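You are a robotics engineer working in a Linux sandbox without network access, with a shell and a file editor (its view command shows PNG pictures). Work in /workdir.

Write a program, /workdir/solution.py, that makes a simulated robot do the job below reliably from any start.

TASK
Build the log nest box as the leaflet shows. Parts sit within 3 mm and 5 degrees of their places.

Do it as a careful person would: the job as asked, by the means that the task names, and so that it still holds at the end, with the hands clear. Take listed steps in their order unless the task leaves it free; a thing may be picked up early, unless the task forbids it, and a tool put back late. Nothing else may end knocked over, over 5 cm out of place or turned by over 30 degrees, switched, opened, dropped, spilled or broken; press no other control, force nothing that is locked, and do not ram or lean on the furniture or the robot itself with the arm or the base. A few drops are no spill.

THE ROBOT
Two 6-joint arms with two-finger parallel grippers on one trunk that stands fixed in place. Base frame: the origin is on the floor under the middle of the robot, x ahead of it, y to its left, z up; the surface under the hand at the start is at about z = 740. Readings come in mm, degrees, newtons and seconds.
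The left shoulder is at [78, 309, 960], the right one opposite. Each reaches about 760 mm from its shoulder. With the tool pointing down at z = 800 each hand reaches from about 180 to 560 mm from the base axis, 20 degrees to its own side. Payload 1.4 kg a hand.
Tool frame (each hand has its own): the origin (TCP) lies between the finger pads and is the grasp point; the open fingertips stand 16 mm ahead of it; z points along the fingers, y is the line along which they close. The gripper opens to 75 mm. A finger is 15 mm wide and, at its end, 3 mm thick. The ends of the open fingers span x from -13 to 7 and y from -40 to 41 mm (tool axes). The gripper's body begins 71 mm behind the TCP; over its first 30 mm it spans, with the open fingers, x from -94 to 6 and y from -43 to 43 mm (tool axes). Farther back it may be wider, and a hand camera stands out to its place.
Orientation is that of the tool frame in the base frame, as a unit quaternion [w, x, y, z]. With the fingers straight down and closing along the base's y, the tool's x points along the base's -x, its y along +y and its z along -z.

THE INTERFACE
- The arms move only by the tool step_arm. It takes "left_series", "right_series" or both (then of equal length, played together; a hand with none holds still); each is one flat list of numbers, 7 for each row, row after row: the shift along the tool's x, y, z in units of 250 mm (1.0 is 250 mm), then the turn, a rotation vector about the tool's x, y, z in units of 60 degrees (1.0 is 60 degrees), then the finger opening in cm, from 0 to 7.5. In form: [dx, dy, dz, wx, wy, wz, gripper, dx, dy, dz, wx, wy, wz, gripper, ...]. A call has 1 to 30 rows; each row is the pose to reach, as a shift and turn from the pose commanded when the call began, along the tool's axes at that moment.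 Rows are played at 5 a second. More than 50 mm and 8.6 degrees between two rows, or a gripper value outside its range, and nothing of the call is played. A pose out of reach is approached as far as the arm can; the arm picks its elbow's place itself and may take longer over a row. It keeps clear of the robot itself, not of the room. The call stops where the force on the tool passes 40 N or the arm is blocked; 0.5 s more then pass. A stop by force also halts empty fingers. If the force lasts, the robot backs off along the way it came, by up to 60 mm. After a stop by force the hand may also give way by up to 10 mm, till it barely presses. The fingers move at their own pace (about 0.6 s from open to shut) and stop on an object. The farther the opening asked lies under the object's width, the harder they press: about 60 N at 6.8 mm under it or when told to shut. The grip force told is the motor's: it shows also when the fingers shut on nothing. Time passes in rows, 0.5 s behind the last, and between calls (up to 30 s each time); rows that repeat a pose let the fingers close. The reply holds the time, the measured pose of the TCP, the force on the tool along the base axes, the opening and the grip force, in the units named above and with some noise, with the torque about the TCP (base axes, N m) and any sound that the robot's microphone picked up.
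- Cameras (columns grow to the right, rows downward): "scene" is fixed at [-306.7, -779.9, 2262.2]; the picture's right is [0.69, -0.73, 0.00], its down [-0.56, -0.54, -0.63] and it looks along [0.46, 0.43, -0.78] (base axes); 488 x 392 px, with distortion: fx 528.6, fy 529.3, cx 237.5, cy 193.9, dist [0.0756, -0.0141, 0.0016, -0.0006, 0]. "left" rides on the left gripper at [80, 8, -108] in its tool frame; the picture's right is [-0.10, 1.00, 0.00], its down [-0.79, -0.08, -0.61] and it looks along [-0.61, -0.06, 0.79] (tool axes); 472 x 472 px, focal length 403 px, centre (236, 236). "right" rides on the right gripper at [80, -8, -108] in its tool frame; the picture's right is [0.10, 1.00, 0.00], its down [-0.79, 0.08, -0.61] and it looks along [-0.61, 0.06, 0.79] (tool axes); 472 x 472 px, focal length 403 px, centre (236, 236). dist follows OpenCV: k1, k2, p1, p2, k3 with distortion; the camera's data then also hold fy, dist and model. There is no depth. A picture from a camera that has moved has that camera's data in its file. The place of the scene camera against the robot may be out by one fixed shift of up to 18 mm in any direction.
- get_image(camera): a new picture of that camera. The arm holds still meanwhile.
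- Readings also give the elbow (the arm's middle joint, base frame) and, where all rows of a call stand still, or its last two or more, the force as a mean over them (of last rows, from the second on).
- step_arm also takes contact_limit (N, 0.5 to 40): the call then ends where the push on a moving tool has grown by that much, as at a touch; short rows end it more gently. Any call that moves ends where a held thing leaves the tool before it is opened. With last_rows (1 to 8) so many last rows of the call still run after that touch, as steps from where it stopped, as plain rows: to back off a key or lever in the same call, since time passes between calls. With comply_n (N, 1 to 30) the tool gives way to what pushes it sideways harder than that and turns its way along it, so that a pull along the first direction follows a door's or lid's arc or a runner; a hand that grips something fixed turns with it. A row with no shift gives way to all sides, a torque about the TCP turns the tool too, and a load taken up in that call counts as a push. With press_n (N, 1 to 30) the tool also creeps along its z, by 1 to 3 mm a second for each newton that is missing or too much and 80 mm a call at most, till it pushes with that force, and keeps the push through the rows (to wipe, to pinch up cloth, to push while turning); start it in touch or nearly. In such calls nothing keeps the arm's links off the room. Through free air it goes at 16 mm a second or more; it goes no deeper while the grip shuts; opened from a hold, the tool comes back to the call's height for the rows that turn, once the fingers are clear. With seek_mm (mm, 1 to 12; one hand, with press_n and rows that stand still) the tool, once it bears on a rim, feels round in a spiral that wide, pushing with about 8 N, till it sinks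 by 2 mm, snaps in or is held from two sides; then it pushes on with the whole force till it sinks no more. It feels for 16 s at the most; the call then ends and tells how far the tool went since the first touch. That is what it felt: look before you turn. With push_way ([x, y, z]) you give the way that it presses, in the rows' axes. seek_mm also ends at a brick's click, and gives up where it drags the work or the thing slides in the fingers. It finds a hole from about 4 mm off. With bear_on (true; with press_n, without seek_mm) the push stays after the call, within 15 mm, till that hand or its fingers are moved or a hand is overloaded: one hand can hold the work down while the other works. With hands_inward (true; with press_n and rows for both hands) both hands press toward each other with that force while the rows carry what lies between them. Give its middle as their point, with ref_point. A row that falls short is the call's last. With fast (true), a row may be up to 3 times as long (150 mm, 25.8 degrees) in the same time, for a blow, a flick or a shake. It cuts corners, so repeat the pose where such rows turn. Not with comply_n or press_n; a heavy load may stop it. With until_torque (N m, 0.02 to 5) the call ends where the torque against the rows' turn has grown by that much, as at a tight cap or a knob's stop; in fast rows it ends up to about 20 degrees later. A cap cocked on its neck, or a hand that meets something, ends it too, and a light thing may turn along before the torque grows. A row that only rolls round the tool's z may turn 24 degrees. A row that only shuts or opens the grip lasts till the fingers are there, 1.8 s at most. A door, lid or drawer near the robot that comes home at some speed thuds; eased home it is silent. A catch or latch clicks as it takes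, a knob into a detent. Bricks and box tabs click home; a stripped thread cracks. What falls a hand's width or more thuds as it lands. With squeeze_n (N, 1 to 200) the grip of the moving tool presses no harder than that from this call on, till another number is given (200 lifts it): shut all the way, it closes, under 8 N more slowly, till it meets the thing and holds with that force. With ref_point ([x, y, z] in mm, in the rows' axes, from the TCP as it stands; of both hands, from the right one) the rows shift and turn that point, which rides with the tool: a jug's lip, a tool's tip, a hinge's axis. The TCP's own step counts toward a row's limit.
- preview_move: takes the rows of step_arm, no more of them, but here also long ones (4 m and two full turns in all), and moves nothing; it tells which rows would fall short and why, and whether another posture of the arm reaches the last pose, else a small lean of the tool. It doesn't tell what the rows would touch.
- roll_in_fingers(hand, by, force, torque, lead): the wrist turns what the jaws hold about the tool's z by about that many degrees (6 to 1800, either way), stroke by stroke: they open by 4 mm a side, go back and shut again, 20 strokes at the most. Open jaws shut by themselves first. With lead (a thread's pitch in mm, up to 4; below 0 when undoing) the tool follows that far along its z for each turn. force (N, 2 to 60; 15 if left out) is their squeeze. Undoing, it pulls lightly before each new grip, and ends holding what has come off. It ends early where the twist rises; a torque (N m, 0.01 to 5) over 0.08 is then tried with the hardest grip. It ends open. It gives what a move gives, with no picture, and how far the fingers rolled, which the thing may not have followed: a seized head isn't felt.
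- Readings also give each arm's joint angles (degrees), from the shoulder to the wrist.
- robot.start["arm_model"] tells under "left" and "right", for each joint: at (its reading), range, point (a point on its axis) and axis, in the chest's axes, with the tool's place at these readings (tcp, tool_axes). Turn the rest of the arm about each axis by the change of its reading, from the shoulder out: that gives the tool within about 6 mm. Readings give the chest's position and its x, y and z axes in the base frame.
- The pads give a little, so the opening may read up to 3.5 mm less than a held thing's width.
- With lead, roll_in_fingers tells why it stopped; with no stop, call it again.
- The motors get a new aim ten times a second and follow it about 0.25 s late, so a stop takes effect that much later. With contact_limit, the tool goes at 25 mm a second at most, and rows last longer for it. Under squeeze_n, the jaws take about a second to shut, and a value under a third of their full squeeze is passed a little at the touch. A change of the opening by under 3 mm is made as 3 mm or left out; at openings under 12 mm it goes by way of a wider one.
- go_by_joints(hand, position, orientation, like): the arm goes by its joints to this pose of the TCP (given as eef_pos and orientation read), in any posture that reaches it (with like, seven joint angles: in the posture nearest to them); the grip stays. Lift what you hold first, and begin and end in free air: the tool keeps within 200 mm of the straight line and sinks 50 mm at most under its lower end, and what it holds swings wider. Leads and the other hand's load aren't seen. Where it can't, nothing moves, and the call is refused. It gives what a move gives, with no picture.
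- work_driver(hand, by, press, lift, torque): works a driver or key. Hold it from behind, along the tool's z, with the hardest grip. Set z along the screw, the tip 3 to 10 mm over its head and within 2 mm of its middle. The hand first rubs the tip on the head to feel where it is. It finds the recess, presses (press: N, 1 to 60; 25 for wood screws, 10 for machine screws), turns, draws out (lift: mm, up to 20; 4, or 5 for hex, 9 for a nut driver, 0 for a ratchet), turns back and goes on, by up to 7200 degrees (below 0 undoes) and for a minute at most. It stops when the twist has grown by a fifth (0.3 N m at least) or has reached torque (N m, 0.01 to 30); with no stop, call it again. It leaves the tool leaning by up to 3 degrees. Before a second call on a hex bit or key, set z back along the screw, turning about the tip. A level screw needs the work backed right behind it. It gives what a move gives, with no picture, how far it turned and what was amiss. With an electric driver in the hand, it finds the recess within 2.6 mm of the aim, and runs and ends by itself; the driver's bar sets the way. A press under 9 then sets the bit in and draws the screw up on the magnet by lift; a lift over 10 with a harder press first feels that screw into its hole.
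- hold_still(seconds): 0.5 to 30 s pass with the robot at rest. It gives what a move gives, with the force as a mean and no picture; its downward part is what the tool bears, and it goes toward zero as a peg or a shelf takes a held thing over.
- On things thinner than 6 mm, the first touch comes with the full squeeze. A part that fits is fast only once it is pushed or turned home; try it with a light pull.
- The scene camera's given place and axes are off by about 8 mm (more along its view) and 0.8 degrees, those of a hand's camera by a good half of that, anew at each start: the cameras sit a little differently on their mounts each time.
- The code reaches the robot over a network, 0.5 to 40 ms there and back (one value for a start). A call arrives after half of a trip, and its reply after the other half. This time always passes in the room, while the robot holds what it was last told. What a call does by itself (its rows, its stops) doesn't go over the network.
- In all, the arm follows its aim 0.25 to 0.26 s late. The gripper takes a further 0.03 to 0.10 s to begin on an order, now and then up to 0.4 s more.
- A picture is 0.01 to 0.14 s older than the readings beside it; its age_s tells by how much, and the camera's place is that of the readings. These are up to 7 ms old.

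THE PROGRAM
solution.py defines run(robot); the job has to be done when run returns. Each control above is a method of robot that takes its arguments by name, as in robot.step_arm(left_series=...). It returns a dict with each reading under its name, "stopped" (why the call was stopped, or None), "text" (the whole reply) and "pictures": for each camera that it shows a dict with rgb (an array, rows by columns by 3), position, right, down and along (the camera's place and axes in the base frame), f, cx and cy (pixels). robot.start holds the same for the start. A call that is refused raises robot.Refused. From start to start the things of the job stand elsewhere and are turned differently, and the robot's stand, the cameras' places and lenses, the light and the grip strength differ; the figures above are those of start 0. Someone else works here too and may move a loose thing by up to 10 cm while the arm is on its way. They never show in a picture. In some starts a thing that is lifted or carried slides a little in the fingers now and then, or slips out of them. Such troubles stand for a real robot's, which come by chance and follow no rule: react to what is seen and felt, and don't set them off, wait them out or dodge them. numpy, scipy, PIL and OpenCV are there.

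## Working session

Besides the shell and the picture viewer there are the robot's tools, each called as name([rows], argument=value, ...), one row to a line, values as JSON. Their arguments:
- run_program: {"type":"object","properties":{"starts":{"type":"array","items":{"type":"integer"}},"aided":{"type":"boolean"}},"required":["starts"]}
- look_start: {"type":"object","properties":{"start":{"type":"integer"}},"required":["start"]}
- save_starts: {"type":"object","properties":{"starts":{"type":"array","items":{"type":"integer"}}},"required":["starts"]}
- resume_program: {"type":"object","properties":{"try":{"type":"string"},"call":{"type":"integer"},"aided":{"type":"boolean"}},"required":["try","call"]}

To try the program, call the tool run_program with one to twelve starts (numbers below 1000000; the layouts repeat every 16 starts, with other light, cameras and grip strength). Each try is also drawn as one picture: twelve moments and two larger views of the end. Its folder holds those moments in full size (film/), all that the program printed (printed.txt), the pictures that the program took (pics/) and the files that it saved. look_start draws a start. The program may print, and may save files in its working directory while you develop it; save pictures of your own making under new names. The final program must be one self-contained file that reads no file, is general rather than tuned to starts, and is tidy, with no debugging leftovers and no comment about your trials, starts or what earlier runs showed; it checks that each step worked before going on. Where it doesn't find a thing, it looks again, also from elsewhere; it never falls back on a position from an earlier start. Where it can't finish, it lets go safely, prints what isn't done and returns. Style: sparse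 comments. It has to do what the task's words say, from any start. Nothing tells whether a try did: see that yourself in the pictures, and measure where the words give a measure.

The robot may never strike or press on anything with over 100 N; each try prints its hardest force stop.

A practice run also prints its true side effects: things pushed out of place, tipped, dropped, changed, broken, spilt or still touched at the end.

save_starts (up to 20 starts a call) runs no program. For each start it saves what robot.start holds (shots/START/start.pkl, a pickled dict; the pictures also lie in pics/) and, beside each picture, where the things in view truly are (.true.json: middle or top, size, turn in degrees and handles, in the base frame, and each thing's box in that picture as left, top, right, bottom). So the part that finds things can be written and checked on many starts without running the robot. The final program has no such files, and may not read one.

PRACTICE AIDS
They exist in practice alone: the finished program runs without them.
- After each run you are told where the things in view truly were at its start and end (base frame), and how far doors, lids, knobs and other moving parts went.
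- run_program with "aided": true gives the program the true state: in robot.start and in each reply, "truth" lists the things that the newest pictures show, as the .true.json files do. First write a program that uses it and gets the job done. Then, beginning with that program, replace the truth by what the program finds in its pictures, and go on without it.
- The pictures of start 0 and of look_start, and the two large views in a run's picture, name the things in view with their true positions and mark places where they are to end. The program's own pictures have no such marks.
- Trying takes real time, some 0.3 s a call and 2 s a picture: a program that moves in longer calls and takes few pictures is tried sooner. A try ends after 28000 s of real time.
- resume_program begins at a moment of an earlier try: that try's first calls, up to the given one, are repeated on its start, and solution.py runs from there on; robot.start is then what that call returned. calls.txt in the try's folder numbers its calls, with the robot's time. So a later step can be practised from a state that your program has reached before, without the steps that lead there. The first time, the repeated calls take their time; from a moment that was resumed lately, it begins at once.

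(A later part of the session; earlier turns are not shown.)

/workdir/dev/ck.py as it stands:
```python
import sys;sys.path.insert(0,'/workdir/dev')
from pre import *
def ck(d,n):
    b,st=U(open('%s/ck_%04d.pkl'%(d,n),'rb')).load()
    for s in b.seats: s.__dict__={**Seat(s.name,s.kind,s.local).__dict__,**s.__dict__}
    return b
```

```bash
cd /workdir && python3 dev/sm.py runs/017* | cut -c1-520; python3 dev/tr.py runs/017* | cut -c1-260
```

```text
runs/017_start22 s6 <32 site [400 -40] 7 now 59 [ 467 -124 755 ]> <32 relocate ridge [ 296 -126 748] ('left', 0, 1)> <38 pinch width 13.0 tilt 0 pitch 15> <47 relocate long [322 117 754 ] ('left', 0, 1)> <59 relocate long [452 87 754 ] ('left', 0, 2)> <81 slid floor True [398 -45 755 ] -90 goal [400 -40] -90 0> <81 relocate long [ 228 -114 754 ] ('right', 8, 8)>  | 93:l1r aD   | 108:l2l aD   | 124:s1r aD   | 140:s2r aD   | 155:l3l aD  
  172:l4l aad aD   | 194:s3r aD   | 210:s4r aD   | 225:l5l aaD   | 245:l6l aD   | 260:s5r aD   | 277:s6r aD   | 292:l7l aD  
  309:l8! <309 relocate long [221 167 753] ('left', -15, 8)>  | 327:l8l aD   | 344:pgl aD  
  360:hgl ad aD  
  380:rll <384 pinch width 12.8 tilt 0 pitch 21> aD  
  396:r1r <401 pinch width 13.6 tilt 0 pitch 15> aD  END t=3327 cpu=64
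runs/017_start26 s4 <29 site [415 -60] 7 now 25 [482 -48 755 ]> <29 relocate short [ 340 -167 754 ] ('right', 0, 0)> s1 <52 slid floor True [426 -56 755 ] 91 goal [415 -60] 89 0> 
  52:l1r aad aaD  
  77:l2r ad aD  
  98:s1r aD  <113 relocate short [651 -16 754 ] ('right', -28, 14)>  | 129:s2r aD   | 144:l3l aD  
  161:l4r <163 resync False [-0 0 -1 0 0 0]> aD   | 179:s3r aD   | 194:s4r aD   | 209:l5l aaD  
  227:l6l <236 resync False [-0 0 -2 1 -0 -0]> aD   | 246:s5r aD   | 262:s6r aD   | 278:l7l aD  
  295:l8! <295 relocate long [600 256 754 ] ('left', 8, 6)>  | 307:l8l aD  
  322:pgl ad ad aD   | 357:hgl aD  
  375:rl! <375 relocate ridge [245 153 748] ('left', 0, 0)> <379 pinch width 12.9 tilt 0 pitch 15> 
  387:rll <391 pinch width 12.9 tilt 0 pitch 27> aD  
  403:r1r <408 pinch width 13.5 tilt 0 pitch 27> aD  END t=3475 cpu=75
runs/017_start27 s3 <26 site [400 40] 5 now 55 [539 63 755 ]> <26 relocate long [311 58 754 ] ('right', 0, 1)> <39 relocate ridge [391 68 748] ('right', 0, 2)> <43 pinch width 12.9 tilt 0 pitch 15> <62 slid floor True [407 42 755 ] -89 goal [400 40] -90 0>  | 62:l1l aD   | 77:l2l aD   | 93:s1r aD   | 110:s2r aD   | 125:l3l aD   | 141:l4l aD  
  159:s3r aD  <175 stand up short 90 [ 434 -141 749 ] [38, 38] [0, 0]> <179 pinch width 26.6 tilt 0 pitch 15> <181 hand over None> <187 stand up short 90 [ 495 -193 749 ] [38, 38] [None, 0]> <191 pinch width 26.6 tilt 0 pitch 15> <193 hand over None> <199 stand up short 90 [ 495 -176 749 ] [38, 38] [None, 0]> <203 pinch width 26.6 tilt 0 pitch 15> <205 hand over None> <211 stand up short 90 [ 495 -164 749 ] [38, 38] [None, 0]> <215 pinch width 26.6 tilt 0 pitch 15> <217 hand over (([485, 33, 906]), 127, ([32 , -0 ,
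  312:l7! <312 relocate long [624 276 753] ('left', 8, 6)>  | 325:l7l aD  
  340:l8! <340 relocate long [691 240 753] ('left', 28, 13)> <348 pinch width 23.8 tilt 28 pitch 15>  | 356:l8l aD  
  371:pgl <377 STOP stopped in row 4 (left hand): the held thing left the tool; the comman> <377 SHORT e> <377 DROPPED gable [498 550 815]> s1 
  385:pgl ad aD   | 408:hgl aD  
  424:rlr <429 pinch width 13.2 tilt 0 pitch 21> <431 route right h 815 room 18 wanted 18> aD  
  441:r1r <445 pinch width 13.7 tilt 0 pitch 39> aaD  END t=3781 cpu=118
runs/017_start28 s5 <31 site [400 -40] 7 now 135 [ 654 -102 755 ]> <31 relocate long [329 -47 754 ] ('left', 0, 2)> <45 relocate ridge [395 -81 748] ('right', 0, 2)> <51 pinch width 12.9 tilt 0 pitch 15> <60 relocate long [480 150 754 ] ('left', 0, 2)> <75 relocate long [488 -75 754 ] ('right', 0, 2)> <95 pinch width 18.6 tilt -8 pitch 15> <99 slid floor True [412 -47 755 ] 89 goal [400 -40] 90 -8>  | 99:l1l aD   | 115:l2l aD   | 131:s1r aD   | 147:s2r aD   | 162:l3l aD   | 179:l4l aaD  
  196:s3r ad aD   | 217:s4r aD   | 232:l5r aD   | 247:l6l aaD   | 265:s5r aD   | 281:s6r aD   | 297:l7l aD   | 313:l8l aaD   | 331:pgl aD  
  346:hgl ad aD  
  368:rlr <373 pinch width 12.9 tilt 0 pitch 15> aD  
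  385:r0! <385 relocate roof [ 659 -334 782] []> <396 slid roof True [ 477 -324 782] -68 goal [ 469 -323] -69 15> 
  396:r1r <400 pinch width 13.5 tilt 0 pitch 15> aD  END t=3372 cpu=63
runs/017_start29 s7 <36 site [415 40] 5 now 40 [485 71 755 ]> <36 relocate long [326 28 754 ] ('right', 0, 1)> <58 slid floor True [424 46 755 ] 90 goal [415 40] 89 0>  | 58:l1l aD   | 74:l2l aD   | 89:s1l aD   | 105:s2r aD   | 121:l3l aD   | 137:l4l aD   | 152:s3r aD   | 168:s4r aD  
  183:l5l 
  188:l5l 
  190:l5l <194 resync False [ 0 -1 -1 -2 0 0]>  | 197:l5r aD  
  213:l6l <215 resync False [ 0 2 -1 2 -0 0]>  | 218:l6l aD  
  236:s5r <244 resync False [ 0 0 -1 1 0 0]> ad aD   | 259:s6r aD  
  275:l7! <275 relocate long [671 245 753] ('left', -22, 11)> 
  294:l7l aaD  s1  | 313:l8l aD  
  328:pgl <336 resync False [-0 0 -0 -4 0 0]> aD <346 locate 0 0 [ 6 -6 9 1 1 -0]>   | 346:hgl aD  
  365:rll <369 pinch width 13.0 tilt 0 pitch 15> aD  
  381:r0! <381 relocate roof [ 722 -115 782] []> <389 slid roof True [ 709 -117 782] -79 goal [ 679 -127] -80 52> 
  389:r0! <389 relocate roof [ 709 -117 782] []> <397 slid roof True [ 580 -212 782] -80 goal [ 555 -228] -79 46> 
  397:r0! <397 relocate roof [ 580 -212 782] []> <401 pinch width 16.2 tilt 8 pitch 15> <405 slid roof True [ 461 -231 782] -80 goal [ 442 -235] -80 8> 
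  405:r1r <411 pinch width 13.6 tilt 0 pitch 27> <415 resync False [ 0 -0 2 -0 -0 0]> aD  END t=3390 cpu=70
runs/017_start30 s7 <34 site [385 60] 6 now 9 [427 104 755 ]> <34 relocate ridge [283 63 748] ('right', 0, 1)> <39 pinch width 13.0 tilt 0 pitch 15> <48 relocate short [305 -54 754 ] ('right', 0, 2)> <60 relocate short [402 -11 754] ('right', 0, 1)> <81 slid floor True [385 68 755 ] -89 goal [385 60] -90 0> <81 relocate long [207 79 754 ] ('left', -22, 12)>  | 98:l1l aD   | 113:l2l aD   | 128:s1r aD   | 144:s2l aD   | 160:l3l aD   | 175:l4l aD   | 190:s3r aD   | 206:s4r aD   | 221:l5l aD   | 237:l6l aD   | 252:s5r 
  268:s6! <268 relocate short [ 276 -207 754 ] ('right', 0, 3)>  | 280:s6r aD   | 295:l7l aD   | 311:l8l aD   | 328:pgl aD  
  344:hg! <344 relocate gable [212 546 772] ('left', 0, 8)>  | 356:hgl aD  
  372:rlr 
  375:rlr <379 pinch width 13.0 tilt 0 pitch 21> ad aD  
  397:r1r <401 pinch width 13.7 tilt 0 pitch 27> aaD  END t=3210 cpu=65
runs/017_start32 s3 <27 site [445 20] 8 now 75 [595 66 755 ]> <27 relocate long [363 31 754 ] ('left', 0, 2)> <40 relocate ridge [438 51 748] ('right', 0, 2)> <45 pinch width 13.0 tilt 0 pitch 15> <64 slid floor True [451 25 755 ] -88 goal [445 20] -90 0> 
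  64:l1l ad aD   | 85:l2l aD   | 101:s1r aaD   | 119:s2r aD   | 135:l3l aD   | 151:l4l aD   | 166:s3r aD   | 182:s4r aD   | 197:l5l aD   | 214:l6l aD   | 229:s5r aD   | 245:s6r aD  
  261:l7! <261 relocate long [661 361 753] ('left', -15, 10)>  | 278:l7l aD  
  293:l8! <293 relocate long [755 244 753] ('left', 40, 17)> <303 pinch width 25.0 tilt 40 pitch 21>  | 311:l8l aD  
  326:pg! <326 relocate gable [737 492 772] ('left', 46, 19)>  | 346:pgl aD   | 361:hgl aD  
  377:rlr <382 pinch width 13.0 tilt 0 pitch 21> <384 route right h 815 room 18 wanted 18> aD  
  394:r1r <398 pinch width 13.5 tilt 0 pitch 45> aaaD  END t=3271 cpu=64
runs/017_start36 s1 <21 site [445 40] 8 now 61 [580 38 755 ]> <21 relocate long [378 -31 754 ] ('right', 0, 2)> <36 relocate ridge [447 28 748] ('right', 0, 2)> <41 pinch width 12.9 tilt 0 pitch 15> <58 slid floor True [451 43 755 ] -89 goal [445 40] -90 0>  | 58:l1l aD   | 73:l2l aD   | 88:s1r aaaaD  
  110:s2r ad aD   | 132:l3l aD   | 148:l4l aD   | 164:s3r aaaaD  
  187:s4r <187 route right h 815 room 18 wanted 18> aD   | 203:l5r aD  
  218:l6! <218 relocate long [629 254 754 ] ('left', 15, 9)>  | 235:l6l aD   | 250:s5r aaaD   | 270:s6r aD  
  286:l7! <286 relocate long [717 62 753] ('left', 40, 18)> <296 pinch width 25.1 tilt 40 pitch 27>  | 304:l7l aD  
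  319:l8! <319 relocate long [725 266 754 ] ('left', 22, 13)>  | 335:l8l aD   | 350:pgl aD  
  367:hgl ad aaD  
  392:rlr <397 pinch width 12.5 tilt 0 pitch 27> aD  
  409:r0! <409 relocate roof [ 683 -261 782] []> <416 slid roof True [ 506 -276 782] -66 goal [ 493 -273] -71 28> 
  416:r1r <423 pinch width 13.7 tilt 0 pitch 33> aaD  END t=3424 cpu=68
runs/017_start39 s6 <34 site [445 40] 10 now 107 [ 628 -115 755 ]> <34 relocate long [343 189 754 ] ('left', 0, 1)> <46 relocate long [390 -53 754 ] ('left', 0, 2)> <58 relocate long [400 144 754 ] ('left', 0, 2)> <70 relocate ridge [490 -68 748] ('right', 0, 2)> <76 pinch width 12.9 tilt 0 pitch 15> <84 relocate long [490 160 754 ] ('left', 0, 1)> <97 relocate long [578 138 754 ] ('left', 8, 8)> <118 slid floor True [459 28 755 ] -91 goal [445 40] -90 0> s1 <123 site [445 0] 7 now 16 [438 80 755 ]> <131 slid floor
  139:l1l aD  <154 relocate gable [743 101 772] []> <154 relocate long [639 141 753] ('left', 15, 9)> 
  171:l2l aD  <186 relocate gable [743 101 772] []> 
  186:s1r aD  <203 relocate gable [743 101 772] []> 
  203:s2r aD  <219 relocate gable [743 101 772] []> 
  219:l3l aD  <235 relocate gable [744 101 772] []> 
  235:l4l <241 route left h 815 room 18 wanted 18> aD  <250 relocate gable [744 101 772] []> 
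  250:s3r aD  <266 relocate gable [744 101 772] []> 
  266:s4r aD  <281 relocate gable [744 101 772] []> 
  281:l5l aD  <297 relocate gable [744 101 772] []> 
  297:l6l aD  <315 relocate gable [744 101 772] []> 
  315:s5r <323 resync False [-0 -0 1 -1 0 -0]> aD  <333 relocate gable [744 101 772] []> 
  333:s6r aD  <349 relocate gable [744 101 772] []> 
  349:l7l ad aD <370 locate 0 0 [ -9 -6 -10 2 -2 -0]>  <370 relocate gable [744 101 772] []> 
  370:l8! <370 relocate long [696 104 753] ('left', 34, 15)> <382 pinch width 24.5 tilt 34 pitch 15> 
  390:l8l aD  <405 relocate gable [744 101 772] ('left', 46, 20)> 
  427:pgl ad aD REL[-0.7  0.5  2.2 -0.8  0.1 -0.4]  | 447:hgl aD  
  463:rlr <468 pinch width 12.9 tilt 0 pitch 21> aD  s2 
  484:r0! <484 relocate roof [ 775 -355 782] []> <493 slid roof False [ 588 -343 782] -103 goal [ 586 -340] -103 -58> s1 
  495:r0! <495 relocate roof [ 662 -349 782] []> <502 slid roof True [ 490 -334 782] 74 goal [ 473 -333] 74 28> 
  502:r1r <507 pinch width 13.4 tilt 0 pitch 27> aaaaD  END t=3943 cpu=85
runs/017_start40 s16 <54 site [400 -20] 8 now 60 [ 529 -109 755 ]> <54 relocate long [299 126 754 ] ('left', 0, 1)> s1 <68 relocate ridge [ 360 -100 748] ('right', 0, 2)> <73 pinch width 13.1 tilt 0 pitch 15> <82 relocate long [374 125 754 ] ('left', 0, 2)> <95 relocate long [375 13 754 ] ('left', 0, 2)> <107 relocate long [421 132 754 ] ('left', 0, 1)> <119 relocate long [536 91 754 ] ('left', 0, 2)> <143 slid floor True [407 -26 755 ] 88 goal [400 -20] 90 0>  | 143:l1l aD   | 159:l2l aD   | 174:s1r aD   | 190:s2r
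  205:l3l <213 route left h 815 room 18 wanted 18> aD   | 222:l4l aD   | 237:s3r aD   | 253:s4r aD   | 268:l5l aD   | 284:l6l aD   | 300:s5r aD   | 317:s6r aD  
  332:l7! <332 relocate long [603 160 754 ] ('left', 8, 6)>  | 345:l7l aD  
  360:l8! <360 relocate long [671 220 753] ('left', 22, 11)>  | 376:l8l aD  
  391:pg! <391 relocate gable [625 423 772] ('left', 15, 9)>  | 407:pgl aD   | 422:hgl aD  
  438:rlr <443 pinch width 12.9 tilt 0 pitch 15> ad aD  
  461:r0! <461 relocate roof [ 622 -381 782] []> <472 slid roof True [ 443 -355 782] -89 goal [ 434 -354 ] -89 15> 
  472:r1r <477 pinch width 13.6 tilt 0 pitch 15> aD  END t=3681 cpu=74
runs/017_start47 s3 <27 site [430 40] 8 now 59 [558 88 755 ]> <27 relocate long [355 64 754 ] ('right', 0, 2)> <40 relocate short [407 -58 754 ] ('right', 0, 2)> <52 relocate ridge [408 90 748] ('left', 0, 2)> <57 pinch width 13.2 tilt 0 pitch 15> <75 slid floor True [438 45 755 ] -89 goal [430 40] -90 0>  | 75:l1r aD   | 91:l2l aD   | 107:s1l aD   | 123:s2r aaD   | 141:l3l aaaD   | 161:l4l aD   | 177:s3r aD   | 193:s4r aD   | 208:l5l aD  
  224:l6! <224 relocate long [611 328 754 ] ('left', 8, 6)>  | 236:l6l aD  
  251:s5r aaaad aD   | 278:s6r aD  
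  294:l7! <294 relocate long [718 323 754 ] ('left', 34, 15)>  | 311:l7l aD  
  326:l8! <326 relocate long [721 113 753] ('left', 40, 17)> <336 pinch width 25.2 tilt 40 pitch 15> s1 <346 stand up long 90 [486 277 749 ] [38, 38] [0, None]> <350 pinch width 26.6 tilt 0 pitch 15> <352 hand over (([ 357, -129, 913]), 29, ([-42 , 0 , 21]), 1)> <362 handed [-28 0 38] q 0 w 17>  | 369:l8r aD  
  384:pgl ad aD   | 411:hgl aD  
  428:rll <432 pinch width 13.0 tilt 0 pitch 15> <434 route left h 815 room 18 wanted 18> ad aD  
  450:r1r 
  456:r1r <461 pinch width 13.6 tilt 0 pitch 45> aD  END t=3764 cpu=82
runs/017_start55 s5 <31 site [430 -20] 9 now 107 [ 628 -115 755 ]> <31 relocate long [390 -53 754 ] ('left', 0, 2)> <45 relocate long [401 144 754 ] ('left', 0, 1)> <58 relocate ridge [489 -69 748] ('right', 0, 2)> s1 <63 relocate ridge [428 -2 747 ] ('right', 0, 2)> <67 pinch width 16.3 tilt 0 pitch 15> <75 relocate long [490 159 754 ] ('left', 0, 1)> <97 slid floor True [435 -29 755 ] -90 goal [430 -20] -90 0> <97 stand up ridge 90 [ 585 -316 747 ] [31, 32] [None, 0]> <103 hand over (([442, 148, 879]), 138, ([40 
  227:s3r ad aD   | 248:s4r aD   | 263:l5l aD   | 279:l6l aD  
  294:s5r aD <310 locate 0 0 [-5 -6 -8 1 -1 -0]>   | 310:s6r aD  
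  328:l7! <328 relocate long [639 140 754 ] ('left', 15, 9)> 
  345:l7l aaD  s2 
  366:l8! <366 relocate long [699 101 754 ] ('left', 34, 16)> <377 pinch width 25.0 tilt 34 pitch 15> 
  385:l8l ad aD  
  405:pg! <405 relocate gable [745 100 772] ('left', 46, 20)> <420 pinch width 0.0 tilt 46 pitch 27> s1 s1 s1 <433 stand up gable 90 [780 90 749 ] [30, 30] [None, None]> <433 relocate gable [780 90 749 ] []> 
  433:pg! <433 relocate gable [780 90 749 ] []> <433 relocate gable [780 90 749 ] []> <433 stand up gable 90 [780 90 749 ] [28, 30] [None, None]> <433 relocate gable [780 90 749 ] []> 
  433:pg! <433 relocate gable [780 90 749 ] []> <433 relocate gable [780 90 749 ] []> <433 stand up gable 90 [780 90 749 ] [30, 31] [None, None]> <433 relocate gable [780 90 749 ] []> 
  433:pg! <433 relocate gable [780 90 749 ] []> <433 relocate gable [780 90 749 ] []> <433 stand up gable 90 [780 90 749 ] [29, 31] [None, None]> <433 relocate gable [780 90 749 ] []> 
  433:pg! <433 relocate gable [780 90 749 ] []> <433 relocate gable [780 90 749 ] []> <433 stand up gable 90 [780 90 749 ] [30, 30] [None, None]> <433 relocate gable [780 90 749 ] []> 
  433:pg! <433 relocate gable [780 90 749 ] []> <433 relocate gable [780 90 749 ] []> <433 stand up gable 90 [780 90 749 ] [29, 31] [None, None]> <433 relocate gable [780 90 749 ] []> 
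  433:pg! <433 relocate gable [780 90 749 ] []> <433 relocate gable [780 90 749 ] []> <433 stand up gable 90 [780 90 749 ] [27, 30] [None, None]> <433 relocate gable [780 90 749 ] []> 
  433:pg! <433 relocate gable [780 90 749 ] []> <433 relocate gable [780 90 749 ] []> <433 stand up gable 90 [780 90 749 ] [31, 32] [None, None]> <433 relocate gable [780 90 749 ] []> 
  433:pg! <433 relocate gable [780 90 749 ] []> <433 relocate gable [780 90 749 ] []> <433 stand up gable 90 [780 90 749 ] [29, 29] [None, None]> <433 relocate gable [780 90 749 ] []> 
  433:pg! <433 relocate gable [780 90 749 ] []> <433 relocate gable [780 90 749 ] []> <433 stand up gable 90 [780 90 749 ] [29, 28] [None, None]> <433 relocate gable [780 90 749 ] []> 
  433:pg! <433 relocate gable [780 90 749 ] []> <433 relocate gable [780 90 749 ] []> <433 stand up gable 90 [780 90 749 ] [29, 29] [None, None]> <433 relocate gable [780 90 749 ] []> 
  433:pg! <433 relocate gable [780 90 749 ] []> <433 relocate gable [780 90 749 ] []> END t=3459 cpu=212
above 269 med [ 0.1  0.1 18.9  0.1  0.1 18.9] sd [1.2 1.1 2.9 1.2 1.1 2.9]
felt 212 med [0.  0.1 0.6 0.  0.  0.5] sd [0.9 0.8 0.6 0.9 0.8 0.6]
down 212 med [0.1 0.1 0.6 0.1 0.1 0.6] sd [0.7 0.5 0.5 0.7 0.5 0.5]
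released 212 med [0.1 0.  0.1 0.1 0.  0.1] sd [0.4 0.4 0.2 0.4 0.4 0.2]
in hand 284 med [ 0.   0.  -0.1  0.   0.   0. ] sd [1.1 0.2 1.5 1.2 0.6 0.3]
at grasp 368 med [-0.2  0.   1.   0.   0.   0. ] sd [1.4 1.6 1.3 0.3 0.3 0.2]
017_start22 x  0.0  0.0  1.0  0.0  0.5  1.0  0.5  0.0  nan  nan | y  0.0 -0.5  0.0 -0.5  0.0  0.0  0.5  0.0  nan  nan | z -0 -0 nan nan | max 1.5 yaw 1 tilt 0 15
017_start26 x -1.0  0.0  0.0  0.0  1.0  0.0  0.0 -0.0  nan  nan | y  0.0 -0.5  0.0  0.0  0.0 -0.5 -0.5  0.1  nan  nan | z -0 -0 nan nan | max 1.2 yaw 0 tilt 0 15
017_start27 x  0.0  1.0  0.5  1.0  1.0  2.0  1.5  1.0  nan  nan | y  0.0  0.0  0.0  0.0  0.0  1.0  1.0  1.1  nan  nan | z -0 -0 nan nan | max 2.3 yaw 0 tilt 180 15
017_start28 x  0.5  1.0  1.0  1.0  1.5  2.0  2.0  2.0  nan  nan | y  0.0 -0.5  0.0 -1.0 -1.0 -1.5 -1.0 -1.2  nan  nan | z -0 -0 nan nan | max 3.0 yaw 1 tilt 0 15
017_start29 x  0.0  0.5  1.0  1.0  0.5  0.0  0.0 -0.0  nan  nan | y  0.0  0.0  0.0  0.0  0.5  1.0  1.0 -0.1  nan  nan | z -0 -0 nan nan | max 1.2 yaw 0 tilt 0 15
017_start30 x  0.5  1.0  0.5  0.0  0.5  1.0  1.0  1.0  nan  nan | y  0.0  0.0  0.0  0.0  0.0  0.5  1.0  1.0  nan  nan | z -0 -0 nan nan | max 1.5 yaw 0 tilt 0 15
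017_start32 x  0.5  0.0  0.5  1.0  1.0  1.0  1.0  1.0  nan  nan | y  0.0  0.0  0.0 -0.5  0.0 -0.5  0.0  1.1  nan  nan | z -0 -0 nan nan | max 1.6 yaw 1 tilt 0 15
017_start36 x  0.0  1.0  1.0  1.5  1.5  1.0  1.0  1.0  nan  nan | y  0.0 -0.5  0.0  0.5  1.0  0.5  1.0  0.1  nan  nan | z -0 -0 nan nan | max 2.4 yaw 1 tilt 0 15
017_start39 x  0.0  1.0  1.0  1.0  1.5  1.0  0.5  1.0  nan  nan | y  1.0  1.0  1.0  0.5  1.0  0.0  0.0  0.1  nan  nan | z -0 -0 nan nan | max 2.2 yaw 0 tilt 0 15
017_start40 x  1.0  1.0  0.5  1.0  1.0  1.0  1.0  0.5  nan  nan | y  0.0 -0.5  0.0 -0.5  0.0  0.0  0.0  0.0  nan  nan | z -0 0 nan nan | max 1.5 yaw 1 tilt 0 16
017_start47 x  0.5  0.0  0.5  1.0  1.0  1.0  1.0  1.0  nan  nan | y  0.0  0.0  0.0  0.0  0.0 -0.5 -1.0 -0.9  nan  nan | z -0 -0 nan nan | max 1.5 yaw 1 tilt 180 15
017_start55 x  0.5  1.0  1.5  1.5  1.5  2.0  1.5  nan  nan  nan | y  1.0  0.5  1.0  1.0  1.0  1.0  1.0  nan  nan  nan | z 1 nan nan nan | max 2.9 yaw 1 tilt 0 14
mean [[ 0.2  0.6  0.8  0.8  1.   1.1  0.9  0.8  nan  nan]
 [ 0.2 -0.1  0.2 -0.   0.2  0.1  0.2  0.1  nan  nan]
 [ 0.   0.1  0.2  0.3 -0.5 -0.4 -0.3 -0.4  nan  nan]]
```

View /workdir/runs/017_start55/film.png

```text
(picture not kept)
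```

```bash
cd /workdir && grep -nE "^ *(40[5-9]|41[0-9]|42[0-9])\b" runs/017_start55/printed.txt | cut -c1-220 | head -30; sed -n 1,3p runs/017_start55/printed.txt | cut -c1-200; cat dev/tip.py; cat dev/tj.py
```

```text
Stopped: the plain gable could not be seated.
Not done: plain gable, holed gable, ridge log, roof.
# fingertip corners in a part's resting frame after the look at a call: run call x y ncalls
import sys;sys.path.insert(0,'/workdir/dev')
from ck import *
import lib;lib.note=lambda *a:None
from vw import stream
def tips(d,n,x,y,k):
    h,pic=pre(d,n);h.look(pic);p=min(h.world.parts,key=lambda p:norm(p.middle[:2]-[x,y]));F=p.pose@inv(p.rest)
    for i,(name,kw,o) in enumerate(stream(d+'/log.pkl')):
        if i+1>n+k: break
        if i+1>n and h.name+'_eef_pos' in o:
            l=[l.split() for l in open(d+'/moves.txt') if l.startswith('%d %s'%(i+1,h.name))][-1];h.aim=np.array(l[2:8],float);h.read(o);m=inv(F)@h.pose;g=h.opening
            print(i+1,p.kind,p.roll,'g',g,'tips',*[apply(m,np.array([0,s*g/2,16.])).round(1) for s in(-1,1)],'dir',m[:3,2].round(2))
if __name__=='__main__': tips(sys.argv[1],*map(int,sys.argv[2:]))
# true things near a point over some calls: python3 dev/tj.py run lo hi x y [r]
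import sys;sys.path.insert(0,'/workdir/dev')
from vw import *
d=sys.argv[1];lo,hi,x,y=map(int,sys.argv[2:6]);r=int(sys.argv[6]) if len(sys.argv)>6 else 100
for i,(name,kw,o) in enumerate(stream(d+'/log.pkl')):
    if i+1>hi: break
    if i+1>=lo:
        h=[k for k in SIDE if k+'_series' in kw or k in (kw.get('camera'),kw.get('hand'))][0]
        print(i+1,name[:4],h[0],np.round(o.get(h+'_eef_pos',0)),'w',o.get(h+'_gripper_width'),'F',np.round(o.get(h+'_ft_force',0)),*['%s%s y%d t%d'%(t['name'][:5],[int(c) for c in t['centre']],t['yaw'],t['tilt']) for t in o.get('truth',[]) if np.hypot(t['centre'][0]-x,t['centre'][1]-y)<r])
```

```bash
cd /workdir && cat src/a_geom.py src/d_hand.py
```

```text
"""Builds the log nest box with two arms, guided by the hand cameras.

Lengths are in mm and angles in degrees. Poses are 4 x 4 matrices.
"""
import itertools

import cv2
import numpy as np
from scipy.spatial import ConvexHull
from scipy.spatial.transform import Rotation

cv2.setNumThreads(1)
RNG = np.random.default_rng(0)
RAD = np.pi / 180
TABLE = 740.0
SIDE = {"left": 1, "right": -1}


# ---------------------------------------------------------------- poses

def pose(rotation=None, position=(0, 0, 0)):
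    m = np.eye(4)
    m[:3, 3] = position
    if rotation is not None:
        m[:3, :3] = rotation
    return m


def shift(x=0.0, y=0.0, z=0.0):
    return pose(None, (x, y, z))


def turn(axis, angle):
    i, j = {"x": (1, 2), "y": (2, 0), "z": (0, 1)}[axis]
    m = np.eye(4)
    m[i, i] = m[j, j] = np.cos(angle * RAD)
    m[j, i] = np.sin(angle * RAD)
    m[i, j] = -m[j, i]
    return m


def inv(m):
    return pose(m[:3, :3].T, -m[:3, :3].T @ m[:3, 3])


def apply(m, points):
    return points @ m[:3, :3].T + m[:3, 3]


def from_twist(t):
    return pose(cv2.Rodrigues(np.asarray(t[3:], float) * RAD)[0], t[:3])


def to_twist(m):
    return np.r_[m[:3, 3], Rotation.from_matrix(m[:3, :3]).as_rotvec() / RAD]


def adjoint(m):
    """Carries a twist in the frame m over to the frame that m is given in."""
    r = m[:3, :3]
    return np.block([[r, np.cross(m[:3, 3], r.T).T * RAD], [np.zeros((3, 3)), r]])


def on_table(x, y, yaw):
    return shift(x, y, TABLE) @ turn("z", yaw)


def poses_of(rotations, positions):
    poses = np.tile(np.eye(4), (len(positions), 1, 1))
    poses[:, :3, :3], poses[:, :3, 3] = rotations.as_matrix(), positions
    return poses


def swept(poses, points):
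    poses = np.array(poses)
    return points @ poses[:, :3, :3].transpose(0, 2, 1) + poses[:, None, :3, 3]


def heading(m):
    return np.arctan2(m[1, 0], m[0, 0]) / RAD


def wrap(angle, period=360):
    return (angle + period / 2) % period - period / 2


def norm(v):
    return np.linalg.norm(v, axis=-1)


def square_root(covariance):
    values, vectors = np.linalg.eigh(covariance)
    return vectors * np.sqrt(np.maximum(values, 0))


# ---------------------------------------------------------------- arm kinematics

DOWN = np.diag([-1.0, 1, -1, 1])
FOREARM, FOREARM_BEND = np.hypot(245, 60), np.arctan2(60, 245) / RAD
JOINT_MIN = np.array([-100, -40, 26, -84, 15, -113.0])
JOINT_MAX = np.array([68, 112, 160, 85, 165, 113.0])


def axis_of(side):
    return np.array([60.0, 300 * side, 960])


def chain(side, q):
    """Frames of the six joints and of the tool."""
    j1 = pose(None, axis_of(side)) @ turn("z", -q[0] * side)
    j2 = j1 @ shift(20) @ turn("y", q[1])
    j3 = j2 @ shift(z=264) @ turn("y", q[2] - 90)
    j4 = j3 @ shift(245, 0, 60) @ turn("y", q[3] - 90)
    j5 = j4 @ shift(z=-74) @ turn("x", (q[4] - 90) * side)
    j6 = j5 @ turn("z", q[5] * side)
    return j1, j2, j3, j4, j5, j6, j6 @ DOWN @ shift(44, 0, 166.3)


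def forward(side, q):
    return chain(side, q)[6]


def jacobian(side, q):
    """Twist of the tool, in its own axes, per degree of each joint."""
    *joints, tool = chain(side, q)
    axes = np.array([j[:3, k] * s for j, k, s in zip(joints, (2, 1, 1, 1, 0, 2), (-side, 1, 1, 1, side, side))])
    levers = tool[:3, 3] - np.array([j[:3, 3] for j in joints])
    return np.hstack([np.cross(axes, levers) * RAD @ tool[:3, :3], axes @ tool[:3, :3]]).T


def inverse(side, tool):
    """Joint angles for one tool pose or a stack of them; NaN where out of reach."""
    w = tool[..., :3, 3] - 44 * tool[..., :3, 0] - 166.3 * tool[..., :3, 2] - axis_of(side)
    swing = np.arctan2(w[..., 1], w[..., 0])
    c, s, r = np.cos(swing)[..., None], np.sin(swing)[..., None], tool[..., :3, :3] * [-1, 1, -1]
    out, across = c * r[..., 0, :] + s * r[..., 1, :], c * r[..., 1, :] - s * r[..., 0, :]
    pitch = np.arctan2(out[..., 2], r[..., 2, 2])
    x, z = np.hypot(w[..., 0], w[..., 1]) - 20 + 74 * np.sin(pitch), w[..., 2] + 74 * np.cos(pitch)
    cosine = (x * x + z * z - 264 ** 2 - FOREARM ** 2) / (2 * 264 * FOREARM)
    bend = np.where(np.abs(cosine) < 1, np.arccos(np.clip(cosine, -1, 1)), np.nan)
    q2 = (np.arctan2(x, z) - np.arctan2(FOREARM * np.sin(bend), 264 + FOREARM * cosine)) / RAD
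    q3 = bend / RAD + FOREARM_BEND
    return np.stack([-swing * side / RAD, q2, q3, 180 + pitch / RAD - q2 - q3,
                     90 - np.arcsin(np.clip(across[..., 2], -1, 1)) * side / RAD,
                     np.arctan2(across[..., 0], across[..., 1]) * side / RAD], -1)


def joint_room(q):
    """Degrees left to the nearest joint limit; negative where out of reach."""
    return np.nan_to_num(np.minimum(q - JOINT_MIN, JOINT_MAX - q).min(-1), nan=-99)


# ---------------------------------------------------------------- shapes of the parts

BLUE, WOOD, BROWN, RED, GREEN, OTHER = range(6)
LONG_NOTCH, SHORT_NOTCH, NOTCH_WIDTH = 62.0, 52.0, 19.2


def planes_of(hull):
    return hull.equations[np.unique(hull.equations.round(4) + 0.0, axis=0, return_index=True)[1]]


class Shape:
    """A part as coloured convex pieces: x along it, z up from its underside."""

    def __init__(self, pieces):
        self.pieces, edges = [], []
        for colour, corners in pieces:
            hull = ConvexHull(corners)
            self.pieces.append((colour, corners, planes_of(hull)))
            normal = hull.equations[:, :3]
            for f, neighbours in enumerate(hull.neighbors):
                for k, g in enumerate(neighbours):
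                    if g > f and normal[f] @ normal[g] < 0.97:
                        edges.append([*corners[np.delete(hull.simplices[f], k)], normal[f], normal[g]])
        self.edges = np.array(edges)
        hull = ConvexHull(np.vstack([corners for _, corners in pieces]))
        self.corners, self.hull = hull.points[hull.vertices], planes_of(hull)
        self.size = np.ptp(self.corners, axis=0)
        self.centre = (self.corners.min(0) + self.corners.max(0)) / 2
        length = norm(self.edges[:, 1] - self.edges[:, 0])
        picks = self.edges[RNG.choice(len(length), 150, p=length / length.sum())]
        along = RNG.random((150, 1))
        skin, outward = picks[:, 0] * along + picks[:, 1] * (1 - along), picks[:, 2] + picks[:, 3]
        outward /= norm(outward)[:, None]
        self.skin = np.vstack([self.corners, skin])
        self.inner = (skin - 3 * outward)[:70]
        depth = [(self.inner @ planes[:, :3].T + planes[:, 3]).max(1) for _, _, planes in self.pieces]
        self.inner_colour = np.array([colour for colour, _ in pieces])[np.argmin(depth, 0)]
        outer = skin + 5 * outward
        self.outer = np.maximum(outer[self.distance(outer) > 2.5][:50], [-999, -999, 0])

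    def distance(self, points):
        return (points @ self.hull[:, :3].T + self.hull[:, 3]).max(-1)


def box(xs, ys, zs):
    return np.array(list(itertools.product(xs, ys, zs)), float)


def bar(start, end, width=18.0, height=28.0):
    """A piece of a log: eight-sided, with bevelled ends."""
    rim = np.array([(width / 2, height / 2 - 4), (width / 2 - 4, height / 2)])
    rings = [(x, rim) for x in (start + 1.05, end - 1.05)] + [(x, rim * (1 - 2 / np.array([width, height]))) for x in (start, end)]
    return np.array([(x, s * y, height / 2 + t * z) for x, ring in rings for y, z in ring for s in (-1, 1) for t in (-1, 1)])


def both_ends(*pieces):
    return [piece * [s, 1, 1] for piece in pieces for s in (-1, 1)]


def log_pieces(length, notch):
    a, b = notch - NOTCH_WIDTH / 2, notch + NOTCH_WIDTH / 2
    return [bar(-a, a)] + both_ends(bar(b, length / 2), box((a - 1.05, b + 1.05), (-9, 9), (7.3, 20.7)))


def make_shapes():
    a, b = SHORT_NOTCH - NOTCH_WIDTH / 2, SHORT_NOTCH + NOTCH_WIDTH / 2
    shoulder = np.array([(x, y, z) for x, z in ((8.7, 7), (75, 7), (75, 17.6), (8.7, 64.3)) for y in (-9, 9)], float)
    gable = [box((-a, a), (-9, 9), (0, 7)), box((-8.7, 8.7), (-9, 9), (7, 51.2))]
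    gable += both_ends(shoulder, box((b + 0.6, 75), (-9, 9), (0, 7)))
    ridge = [bar(-52.4, 52.4, 14, 17.6)] + both_ends(bar(71.6, 87.5, 14, 17.6), box((52, 72), (-7, 7), (7.4, 17.6)))
    plate = np.vstack([box((-84.9, 84.9), (-94.6, 94.6), (1, 14.9)), box((-83.9, 83.9), (-93.6, 93.6), (0, 15.9))])
    sills = [np.maximum(p - [0, 0, 14], [-999, -999, 0]) + [0, s * LONG_NOTCH, 16]
             for p in log_pieces(150, SHORT_NOTCH) for s in (-1, 1)]
    slope = np.array([(x, y, z) for y, z in ((0, 57.6), (82, 0), (82, 8.7), (0, 65.9)) for x in (-100, 100)], float)
    return {
        "long": Shape([(WOOD, p) for p in log_pieces(175, LONG_NOTCH)]),
        "short": Shape([(WOOD, p) for p in log_pieces(150, SHORT_NOTCH)]),
        "gable": Shape([(WOOD, p) for p in gable]),
        "ridge": Shape([(RED, p) for p in ridge]),
        "floor": Shape([(BROWN, plate)] + [(WOOD, p) for p in sills]),
        "roof": Shape([(RED, box((-100, 100), (-6.9, 6.9), (59.4, 84.8))), (GREEN, slope), (GREEN, slope * [1, -1, 1])]),
    }


SHAPES = make_shapes()
KIT = {"floor": 1, "long": 8, "short": 6, "gable": 2, "ridge": 1, "roof": 1}
ROLLS = {"floor": (0,), "long": (0, 90), "short": (0, 90), "gable": (0, 90), "ridge": (0, 90, 180), "roof": (0,)}


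def resting(kind, roll):
    """Pose of a part at the origin of the table: upright, or rolled over by 90 or 180 degrees."""
    size = SHAPES[kind].size
    return shift(z=size[1 if roll == 90 else 2] / 2) @ turn("x", roll) @ shift(z=-size[2] / 2)


# ---------------------------------------------------------------- arms

FRICTION = np.array([0.25, 0.8, 0.45, 0.35, 0.3, 0.4])


def lattice(xs, ys, zs, step=17):
    """Points on the surface of a box."""
    points = box(*(np.linspace(a, b, int((b - a) / step) + 2) for a, b in (xs, ys, zs)))
    return points[((points == points.min(0)) | (points == points.max(0))).any(1)]


FINGER_POINTS = np.array([(x, y, z) for z, back, thick in ((16, -6, 3), (6, -13, 4.5), (-4, -22, 6), (-14, -31, 8),
                                                           (-28, -43, 14), (-43, -56, 20), (-60, -68, 25))
                          for x in np.linspace(back, 6.5, 2 - back // 20) for y in (0, thick)])
BODY_PIECES = (lattice((-94, 10), (-46, 46), (-101, -66)), lattice((-85, 5), (-42, 42), (-190, -120), 35),
               lattice((70, 108), (-26, 26), (-136, -98)))
BODY_POINTS = np.vstack(BODY_PIECES)
HAND_SHAPES = [Shape([(OTHER, points)]) for points in (FINGER_POINTS, FINGER_POINTS * [1, -1, 1], *BODY_PIECES)]


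def hand_points(opening):
    finger = FINGER_POINTS + [0, opening / 2, 0]
    return np.vstack([finger, finger * [1, -1, 1], BODY_POINTS])


HAND_CORNERS = Shape([(OTHER, hand_points(75))]).corners


def hand_bodies(tool, opening):
    """A gripper as (shape, pose) bodies."""
    return [(shape, tool @ shift(y=s * opening / 2)) for shape, s in zip(HAND_SHAPES, (1, -1, 0, 0, 0))]


def between(a, b, step=12):
    """Poses along the straight way from a to b, without a."""
    twist = to_twist(inv(a) @ b)
    n = int(max(norm(twist[:3]) / step, norm(twist[3:]) * 3 / step)) + 1
    return [a @ from_twist(twist * (i + 1) / n) for i in range(n)]


def polar(side, bearing, radius, height, pitch=0):
    return pose(None, axis_of(side) * [1, 1, 0]) @ turn("z", bearing * side) @ shift(radius, 0, height) @ turn("y", -pitch) @ DOWN


class Stopped(Exception):
    """A move did not run to its end."""


class Hand:
    """An arm with its gripper and camera. Poses given to it are true poses, not read ones."""

    def __init__(self, robot, name, world):
        self.robot, self.name, self.side, self.world = robot, name, SIDE[name], world
        self.camera, self.held, self.view, self.other = Camera(self.side), None, None, None
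        self.aim, self.grip, self.sag, self.joints = None, 75.0, np.array([0, 0.15, 0.12, 0, 0, 0]), None
        self.adrift = True
        self.home = inverse(self.side, polar(self.side, 22, 215, 1000))
        self.read(robot.start)

    def read(self, reply):
        self.reading = pose(Rotation.from_quat(np.roll(reply[self.name + "_orientation"], -1)).as_matrix(),
                            reply[self.name + "_eef_pos"])
        self.opening, joints = reply[self.name + "_gripper_width"], inverse(self.side, self.reading)
        if np.isnan(joints).any():
            joints = np.delete(reply[self.name + "_joint angles"], 2)
        if self.joints is not None:
            self.world.travelled(self.side, np.abs(joints - self.joints).sum())
        self.joints = joints
        self.aim = joints if self.aim is None else self.aim
        self.lag = np.clip((self.aim + self.sag - joints) / FRICTION, -1, 1)

    def error(self, q, lag):
        return from_twist(error_terms(self.side, q, lag) @ self.world.errors[self.side])

    @property
    def pose(self):
        return self.reading @ self.error(self.joints, self.lag)

    @property
    def parked(self):
        return np.abs(self.joints - self.home).max() < 5

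    def pose_at(self, q):
        return forward(self.side, q) @ self.error(q, np.zeros(6))

    def solve(self, tool, near=None):
        """Joint readings that put the tool truly at a pose; NaN where there are none."""
        q = inverse(self.side, tool) if near is None else near
        if np.isnan(q).any():
            q = inverse(self.side, shift(*(axis_of(self.side) - tool[:3, 3]) * 0.05) @ tool)
        for _ in range(2):
            if not np.isnan(q).any():
                q = inverse(self.side, tool @ inv(self.error(q, np.zeros(6))))
        return q

    def jump(self, q):
        """An absolute move, after which the commanded pose is known exactly."""
        q = np.clip(q, JOINT_MIN - 1.5, JOINT_MAX + 1.5)
        m = forward(self.side, q)
        reply = self.robot.go_by_joints(hand=self.name, position=m[:3, 3].tolist(), like=np.insert(q, 2, 0).tolist(),
                                        orientation=np.roll(Rotation.from_matrix(m[:3, :3]).as_quat(), 1).tolist())
        self.aim, self.adrift = q, bool(reply["stopped"])
        self.read(reply)

    def play(self, path, grip=None, pace=1.0, **options):
        """Run through joint commands, adding rows where the steps are too long."""
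        self.grip = self.grip if grip is None else grip
        rows, last = [], self.aim
        for q in np.clip(np.reshape(path, (-1, 6)), JOINT_MIN - 2, JOINT_MAX + 2):
            for n in itertools.count(1):
                steps = [last + (q - last) * i / n for i in range(n + 1)]
                poses = [forward(self.side, s) for s in steps]
                moves = [to_twist(inv(a) @ b) for a, b in zip(poses, poses[1:])]
                if all(norm(t[:3]) < 48 * pace and norm(t[3:]) < 8.3 * pace for t in moves):
                    break
            rows, last = rows + steps[1:], q
        for i in range(0, len(rows), 30):
            back, chunk = inv(forward(self.side, self.aim)), rows[i:i + 30]
            series = [[*to_twist(back @ forward(self.side, q)) / np.repeat([250, 60], 3), self.grip / 10] for q in chunk]
            reply = self.robot.step_arm(**{self.name + "_series": np.ravel(series).tolist()}, **options)
            amiss = reply["stopped"] or "out of reach" in reply["text"]
            self.aim, self.adrift = chunk[-1], self.adrift or bool(amiss)
            self.read(reply)
            note('SHORT', reply["text"][reply["text"].find("out of reach"):][:160]) if amiss else 0  #D
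            if reply["stopped"] or amiss and np.abs(self.joints - self.aim).max() > 1.5:
                self.aim = self.joints
            if reply["stopped"]:
                raise Stopped(reply["stopped"])

    def dither(self, q, size=2.1, rows=7):
        """A fading shiver that leaves each joint in the middle of its friction band."""
        swings = np.linspace(size, 1.0, rows) * (-1) ** np.arange(rows)
        return [q - self.sag + FRICTION * [1, 1, -1, 1, 1, 1] * s for s in swings] + [q - self.sag]

    def settle(self, path, grip=None, pace=1.0):
        self.play([q - self.sag for q in path] + self.dither(path[-1]), grip, pace)
        miss = self.joints - path[-1]
        if np.abs(miss).max() < 2 and not self.adrift:
            self.sag = self.sag + miss - 0.75 * np.clip(miss, -0.3, 0.3)

    def line(self, goal, step=12, start=None):
        """Joint path of a straight move, as far as it is within reach."""
        path, q = [], self.joints
        for m in between(self.pose if start is None else start, goal, step):
            q = self.solve(m, q)
            if joint_room(q) < -3:
                break
            path.append(q)
        return path

    def leading(self, path, least=0.12):
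        """Commands that lead a slow path by the joints' friction."""
        steps = np.diff([self.joints, *path], axis=0)
        return list(path - self.sag + FRICTION * np.clip(steps / least, -1, 1)) if path else []

    def glide(self, goal, step=12, grip=None):
        self.play(self.leading(self.line(goal, step)), grip)

    def fingers(self, grip, **options):
        self.play([self.aim], grip, **options)

    def snap(self):
        return self.robot.get_image(camera=self.name)["pictures"][self.name]

    def look(self, picture=None):
        self.view = View(picture or self.snap(), self.camera, self.opening)
        if not self.other.parked:
            self.view.hidden |= self.other.covers(self.view, self.pose @ self.camera.mount)
        self.world.observe(self, self.view)
        self.view.maps = {}

    def covers(self, view, eye):
        """The pixels of another camera's picture that this gripper and wrist cover."""
        return grow(view.outline([(shape, inv(eye) @ m) for shape, m in hand_bodies(self.pose, self.opening)]), 5)
```

```bash
cd /workdir && ls runs/017_start55 | head -20 | tr '\n' ' '; grep -E "^ *(40[5-9]|41[0-9]|42[0-4])\b" runs/017_start55/notes.txt | cut -c1-200 | head -30; python3 dev/tj.py runs/017_start55 405 424 740 100 70 | cut -c1-200; echo; python3 dev/tj.py runs/017_start39 405 424 740 100 70 | cut -c1-200
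```

```text
calls.txt ck_0019.pkl ck_0097.pkl ck_0119.pkl ck_0132.pkl ck_0148.pkl ck_0163.pkl ck_0179.pkl ck_0194.pkl ck_0212.pkl ck_0227.pkl ck_0248.pkl ck_0263.pkl ck_0279.pkl ck_0294.pkl ck_0310.pkl ck_0328.pkl ck_0345.pkl ck_0362.pkl ck_0385.pkl 405 released [-0.   0.2  0.1 -0.   0.1  0.2] roll 0.1 q 0.77/0.85 216 None
405 sits? long log 8 [1.  0.2 0.1 1.  0.6 0.2] roll 0.1 q 0.85 216
405 checkpoint t=3113 cpu=80 clock=701
405 hole [620.2 318.9 772.2] [1.9 3.9]
405 hole [745.6 100.8 772.2] [0.2 2.6]
405 --- plain gable plans 0
405 relocate gable [745.6 100.8 772.2] ('left', 46, 20.6)
407 approach gable miss [ 0.7 -5.5  1.5  0.4  0.   0.2] seen 193 q 0.96 0.90
409 approach gable miss [ 0.1 -2.1  0.5  0.3 -0.   0.1] seen 195 q 0.96 0.92
410 at grasp [ 2.3 -6.7  2.6  0.7  0.4 -0.3]
411 at grasp [ 2.8 -7.   2.3  0.7  0.5 -0. ]
420 pinch width 0.0 tilt 46 pitch 27
423 checkpoint t=3183 cpu=82 clock=724
423 hole [620.2 318.9 772.2] [1.9 3.9]
423 search ['gable'] 2 leads 158 cells
405 get_ l 0 w None F 0
406 step l [700. 145. 809.] w 57.9 F [-2.  0. -0.]
407 get_ l 0 w None F 0 plain[730, 101, 772] y-82 t0
408 step l [698. 144. 806.] w 57.9 F [ 0. -1. -0.] plain[730, 101, 772] y-82 t0
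409 get_ l 0 w None F 0 plain[730, 101, 772] y-82 t0
410 step l [740. 122. 776.] w 57.9 F [-6.  2.  2.] plain[735, 100, 772] y-84 t0
411 step l [741. 124. 777.] w 57.9 F [ 2. -1. -0.] plain[735, 100, 772] y-84 t0
412 step l [741. 125. 776.] w 53.1 F [2. 0. 0.] plain[736, 100, 772] y-85 t0
413 step l [741. 125. 775.] w 48.0 F [-2.  1.  1.] plain[737, 100, 772] y-86 t0
414 step l [742. 125. 776.] w 42.9 F [-1.  1.  0.] plain[738, 100, 773] y-89 t5
415 step l [742. 124. 777.] w 38.1 F [-2.  0.  1.] plain[738, 100, 773] y-91 t10
416 step l [745. 124. 781.] w 34.2 F [-2.  0.  0.] plain[744, 100, 770] y-114 t42
417 step l [744. 124. 780.] w 28.2 F [-2.  0.  0.] plain[745, 100, 770] y-114 t40
418 step l [743. 124. 778.] w 23.0 F [ 0. -0.  1.] plain[766, 91, 749] y-85 t90
419 step l [742. 125. 776.] w 18.2 F [-2.  0.  1.] plain[766, 91, 749] y-85 t90
420 step l [741. 125. 775.] w 0.0 F [-2.  1.  1.] plain[766, 91, 749] y-85 t90
421 step l [741. 125. 775.] w 58.2 F [-3.  1.  1.] plain[766, 91, 749] y-85 t90
422 step l [696. 147. 803.] w 58.2 F [ 4. -0. -1.] plain[766, 91, 749] y-85 t90
423 get_ l 0 w None F 0 plain[766, 91, 749] y-85 t90
424 step l [264. 380. 999.] w 58.2 F [2. 0. 2.] plain[766, 91, 749] y-85 t90

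405 get_ l 0 w None F 0
406 step l [700. 145. 811.] w 58.1 F [-2.  1.  0.]
407 get_ l 0 w None F 0
408 step l [698. 146. 803.] w 58.1 F [ 5. -1. -1.]
409 get_ l 0 w None F 0
410 step l [740. 123. 773.] w 58.1 F [-6.  1.  1.]
411 step l [740. 123. 775.] w 53.0 F [ 1. -0. -0.]
412 step l [740. 123. 774.] w 48.1 F [ 2. -0.  0.]
413 step l [741. 123. 776.] w 43.2 F [1. 0. 2.]
414 step l [743. 122. 778.] w 38.4 F [1. 1. 0.]
415 step l [744. 122. 779.] w 33.5 F [-1.  1.  2.]
416 step l [742. 123. 777.] w 28.6 F [-5.  0.  0.]
417 step l [742. 123. 777.] w 23.5 F [-1.  0.  1.]
418 step l [742. 123. 777.] w 17.7 F [0. 0. 2.]
419 step l [742. 123. 777.] w 17.3 F [ 2. -0.  2.]
420 step l [711. 138. 798.] w 17.3 F [ 5. -2. -2.]
421 get_ l 0 w None F 0
422 step l [428. 244. 816.] w 17.3 F [ 2. -1. -0.]
423 get_ l 0 w None F 0
424 step l [431. 243. 790.] w 17.3 F [-1.  0.  2.]
```

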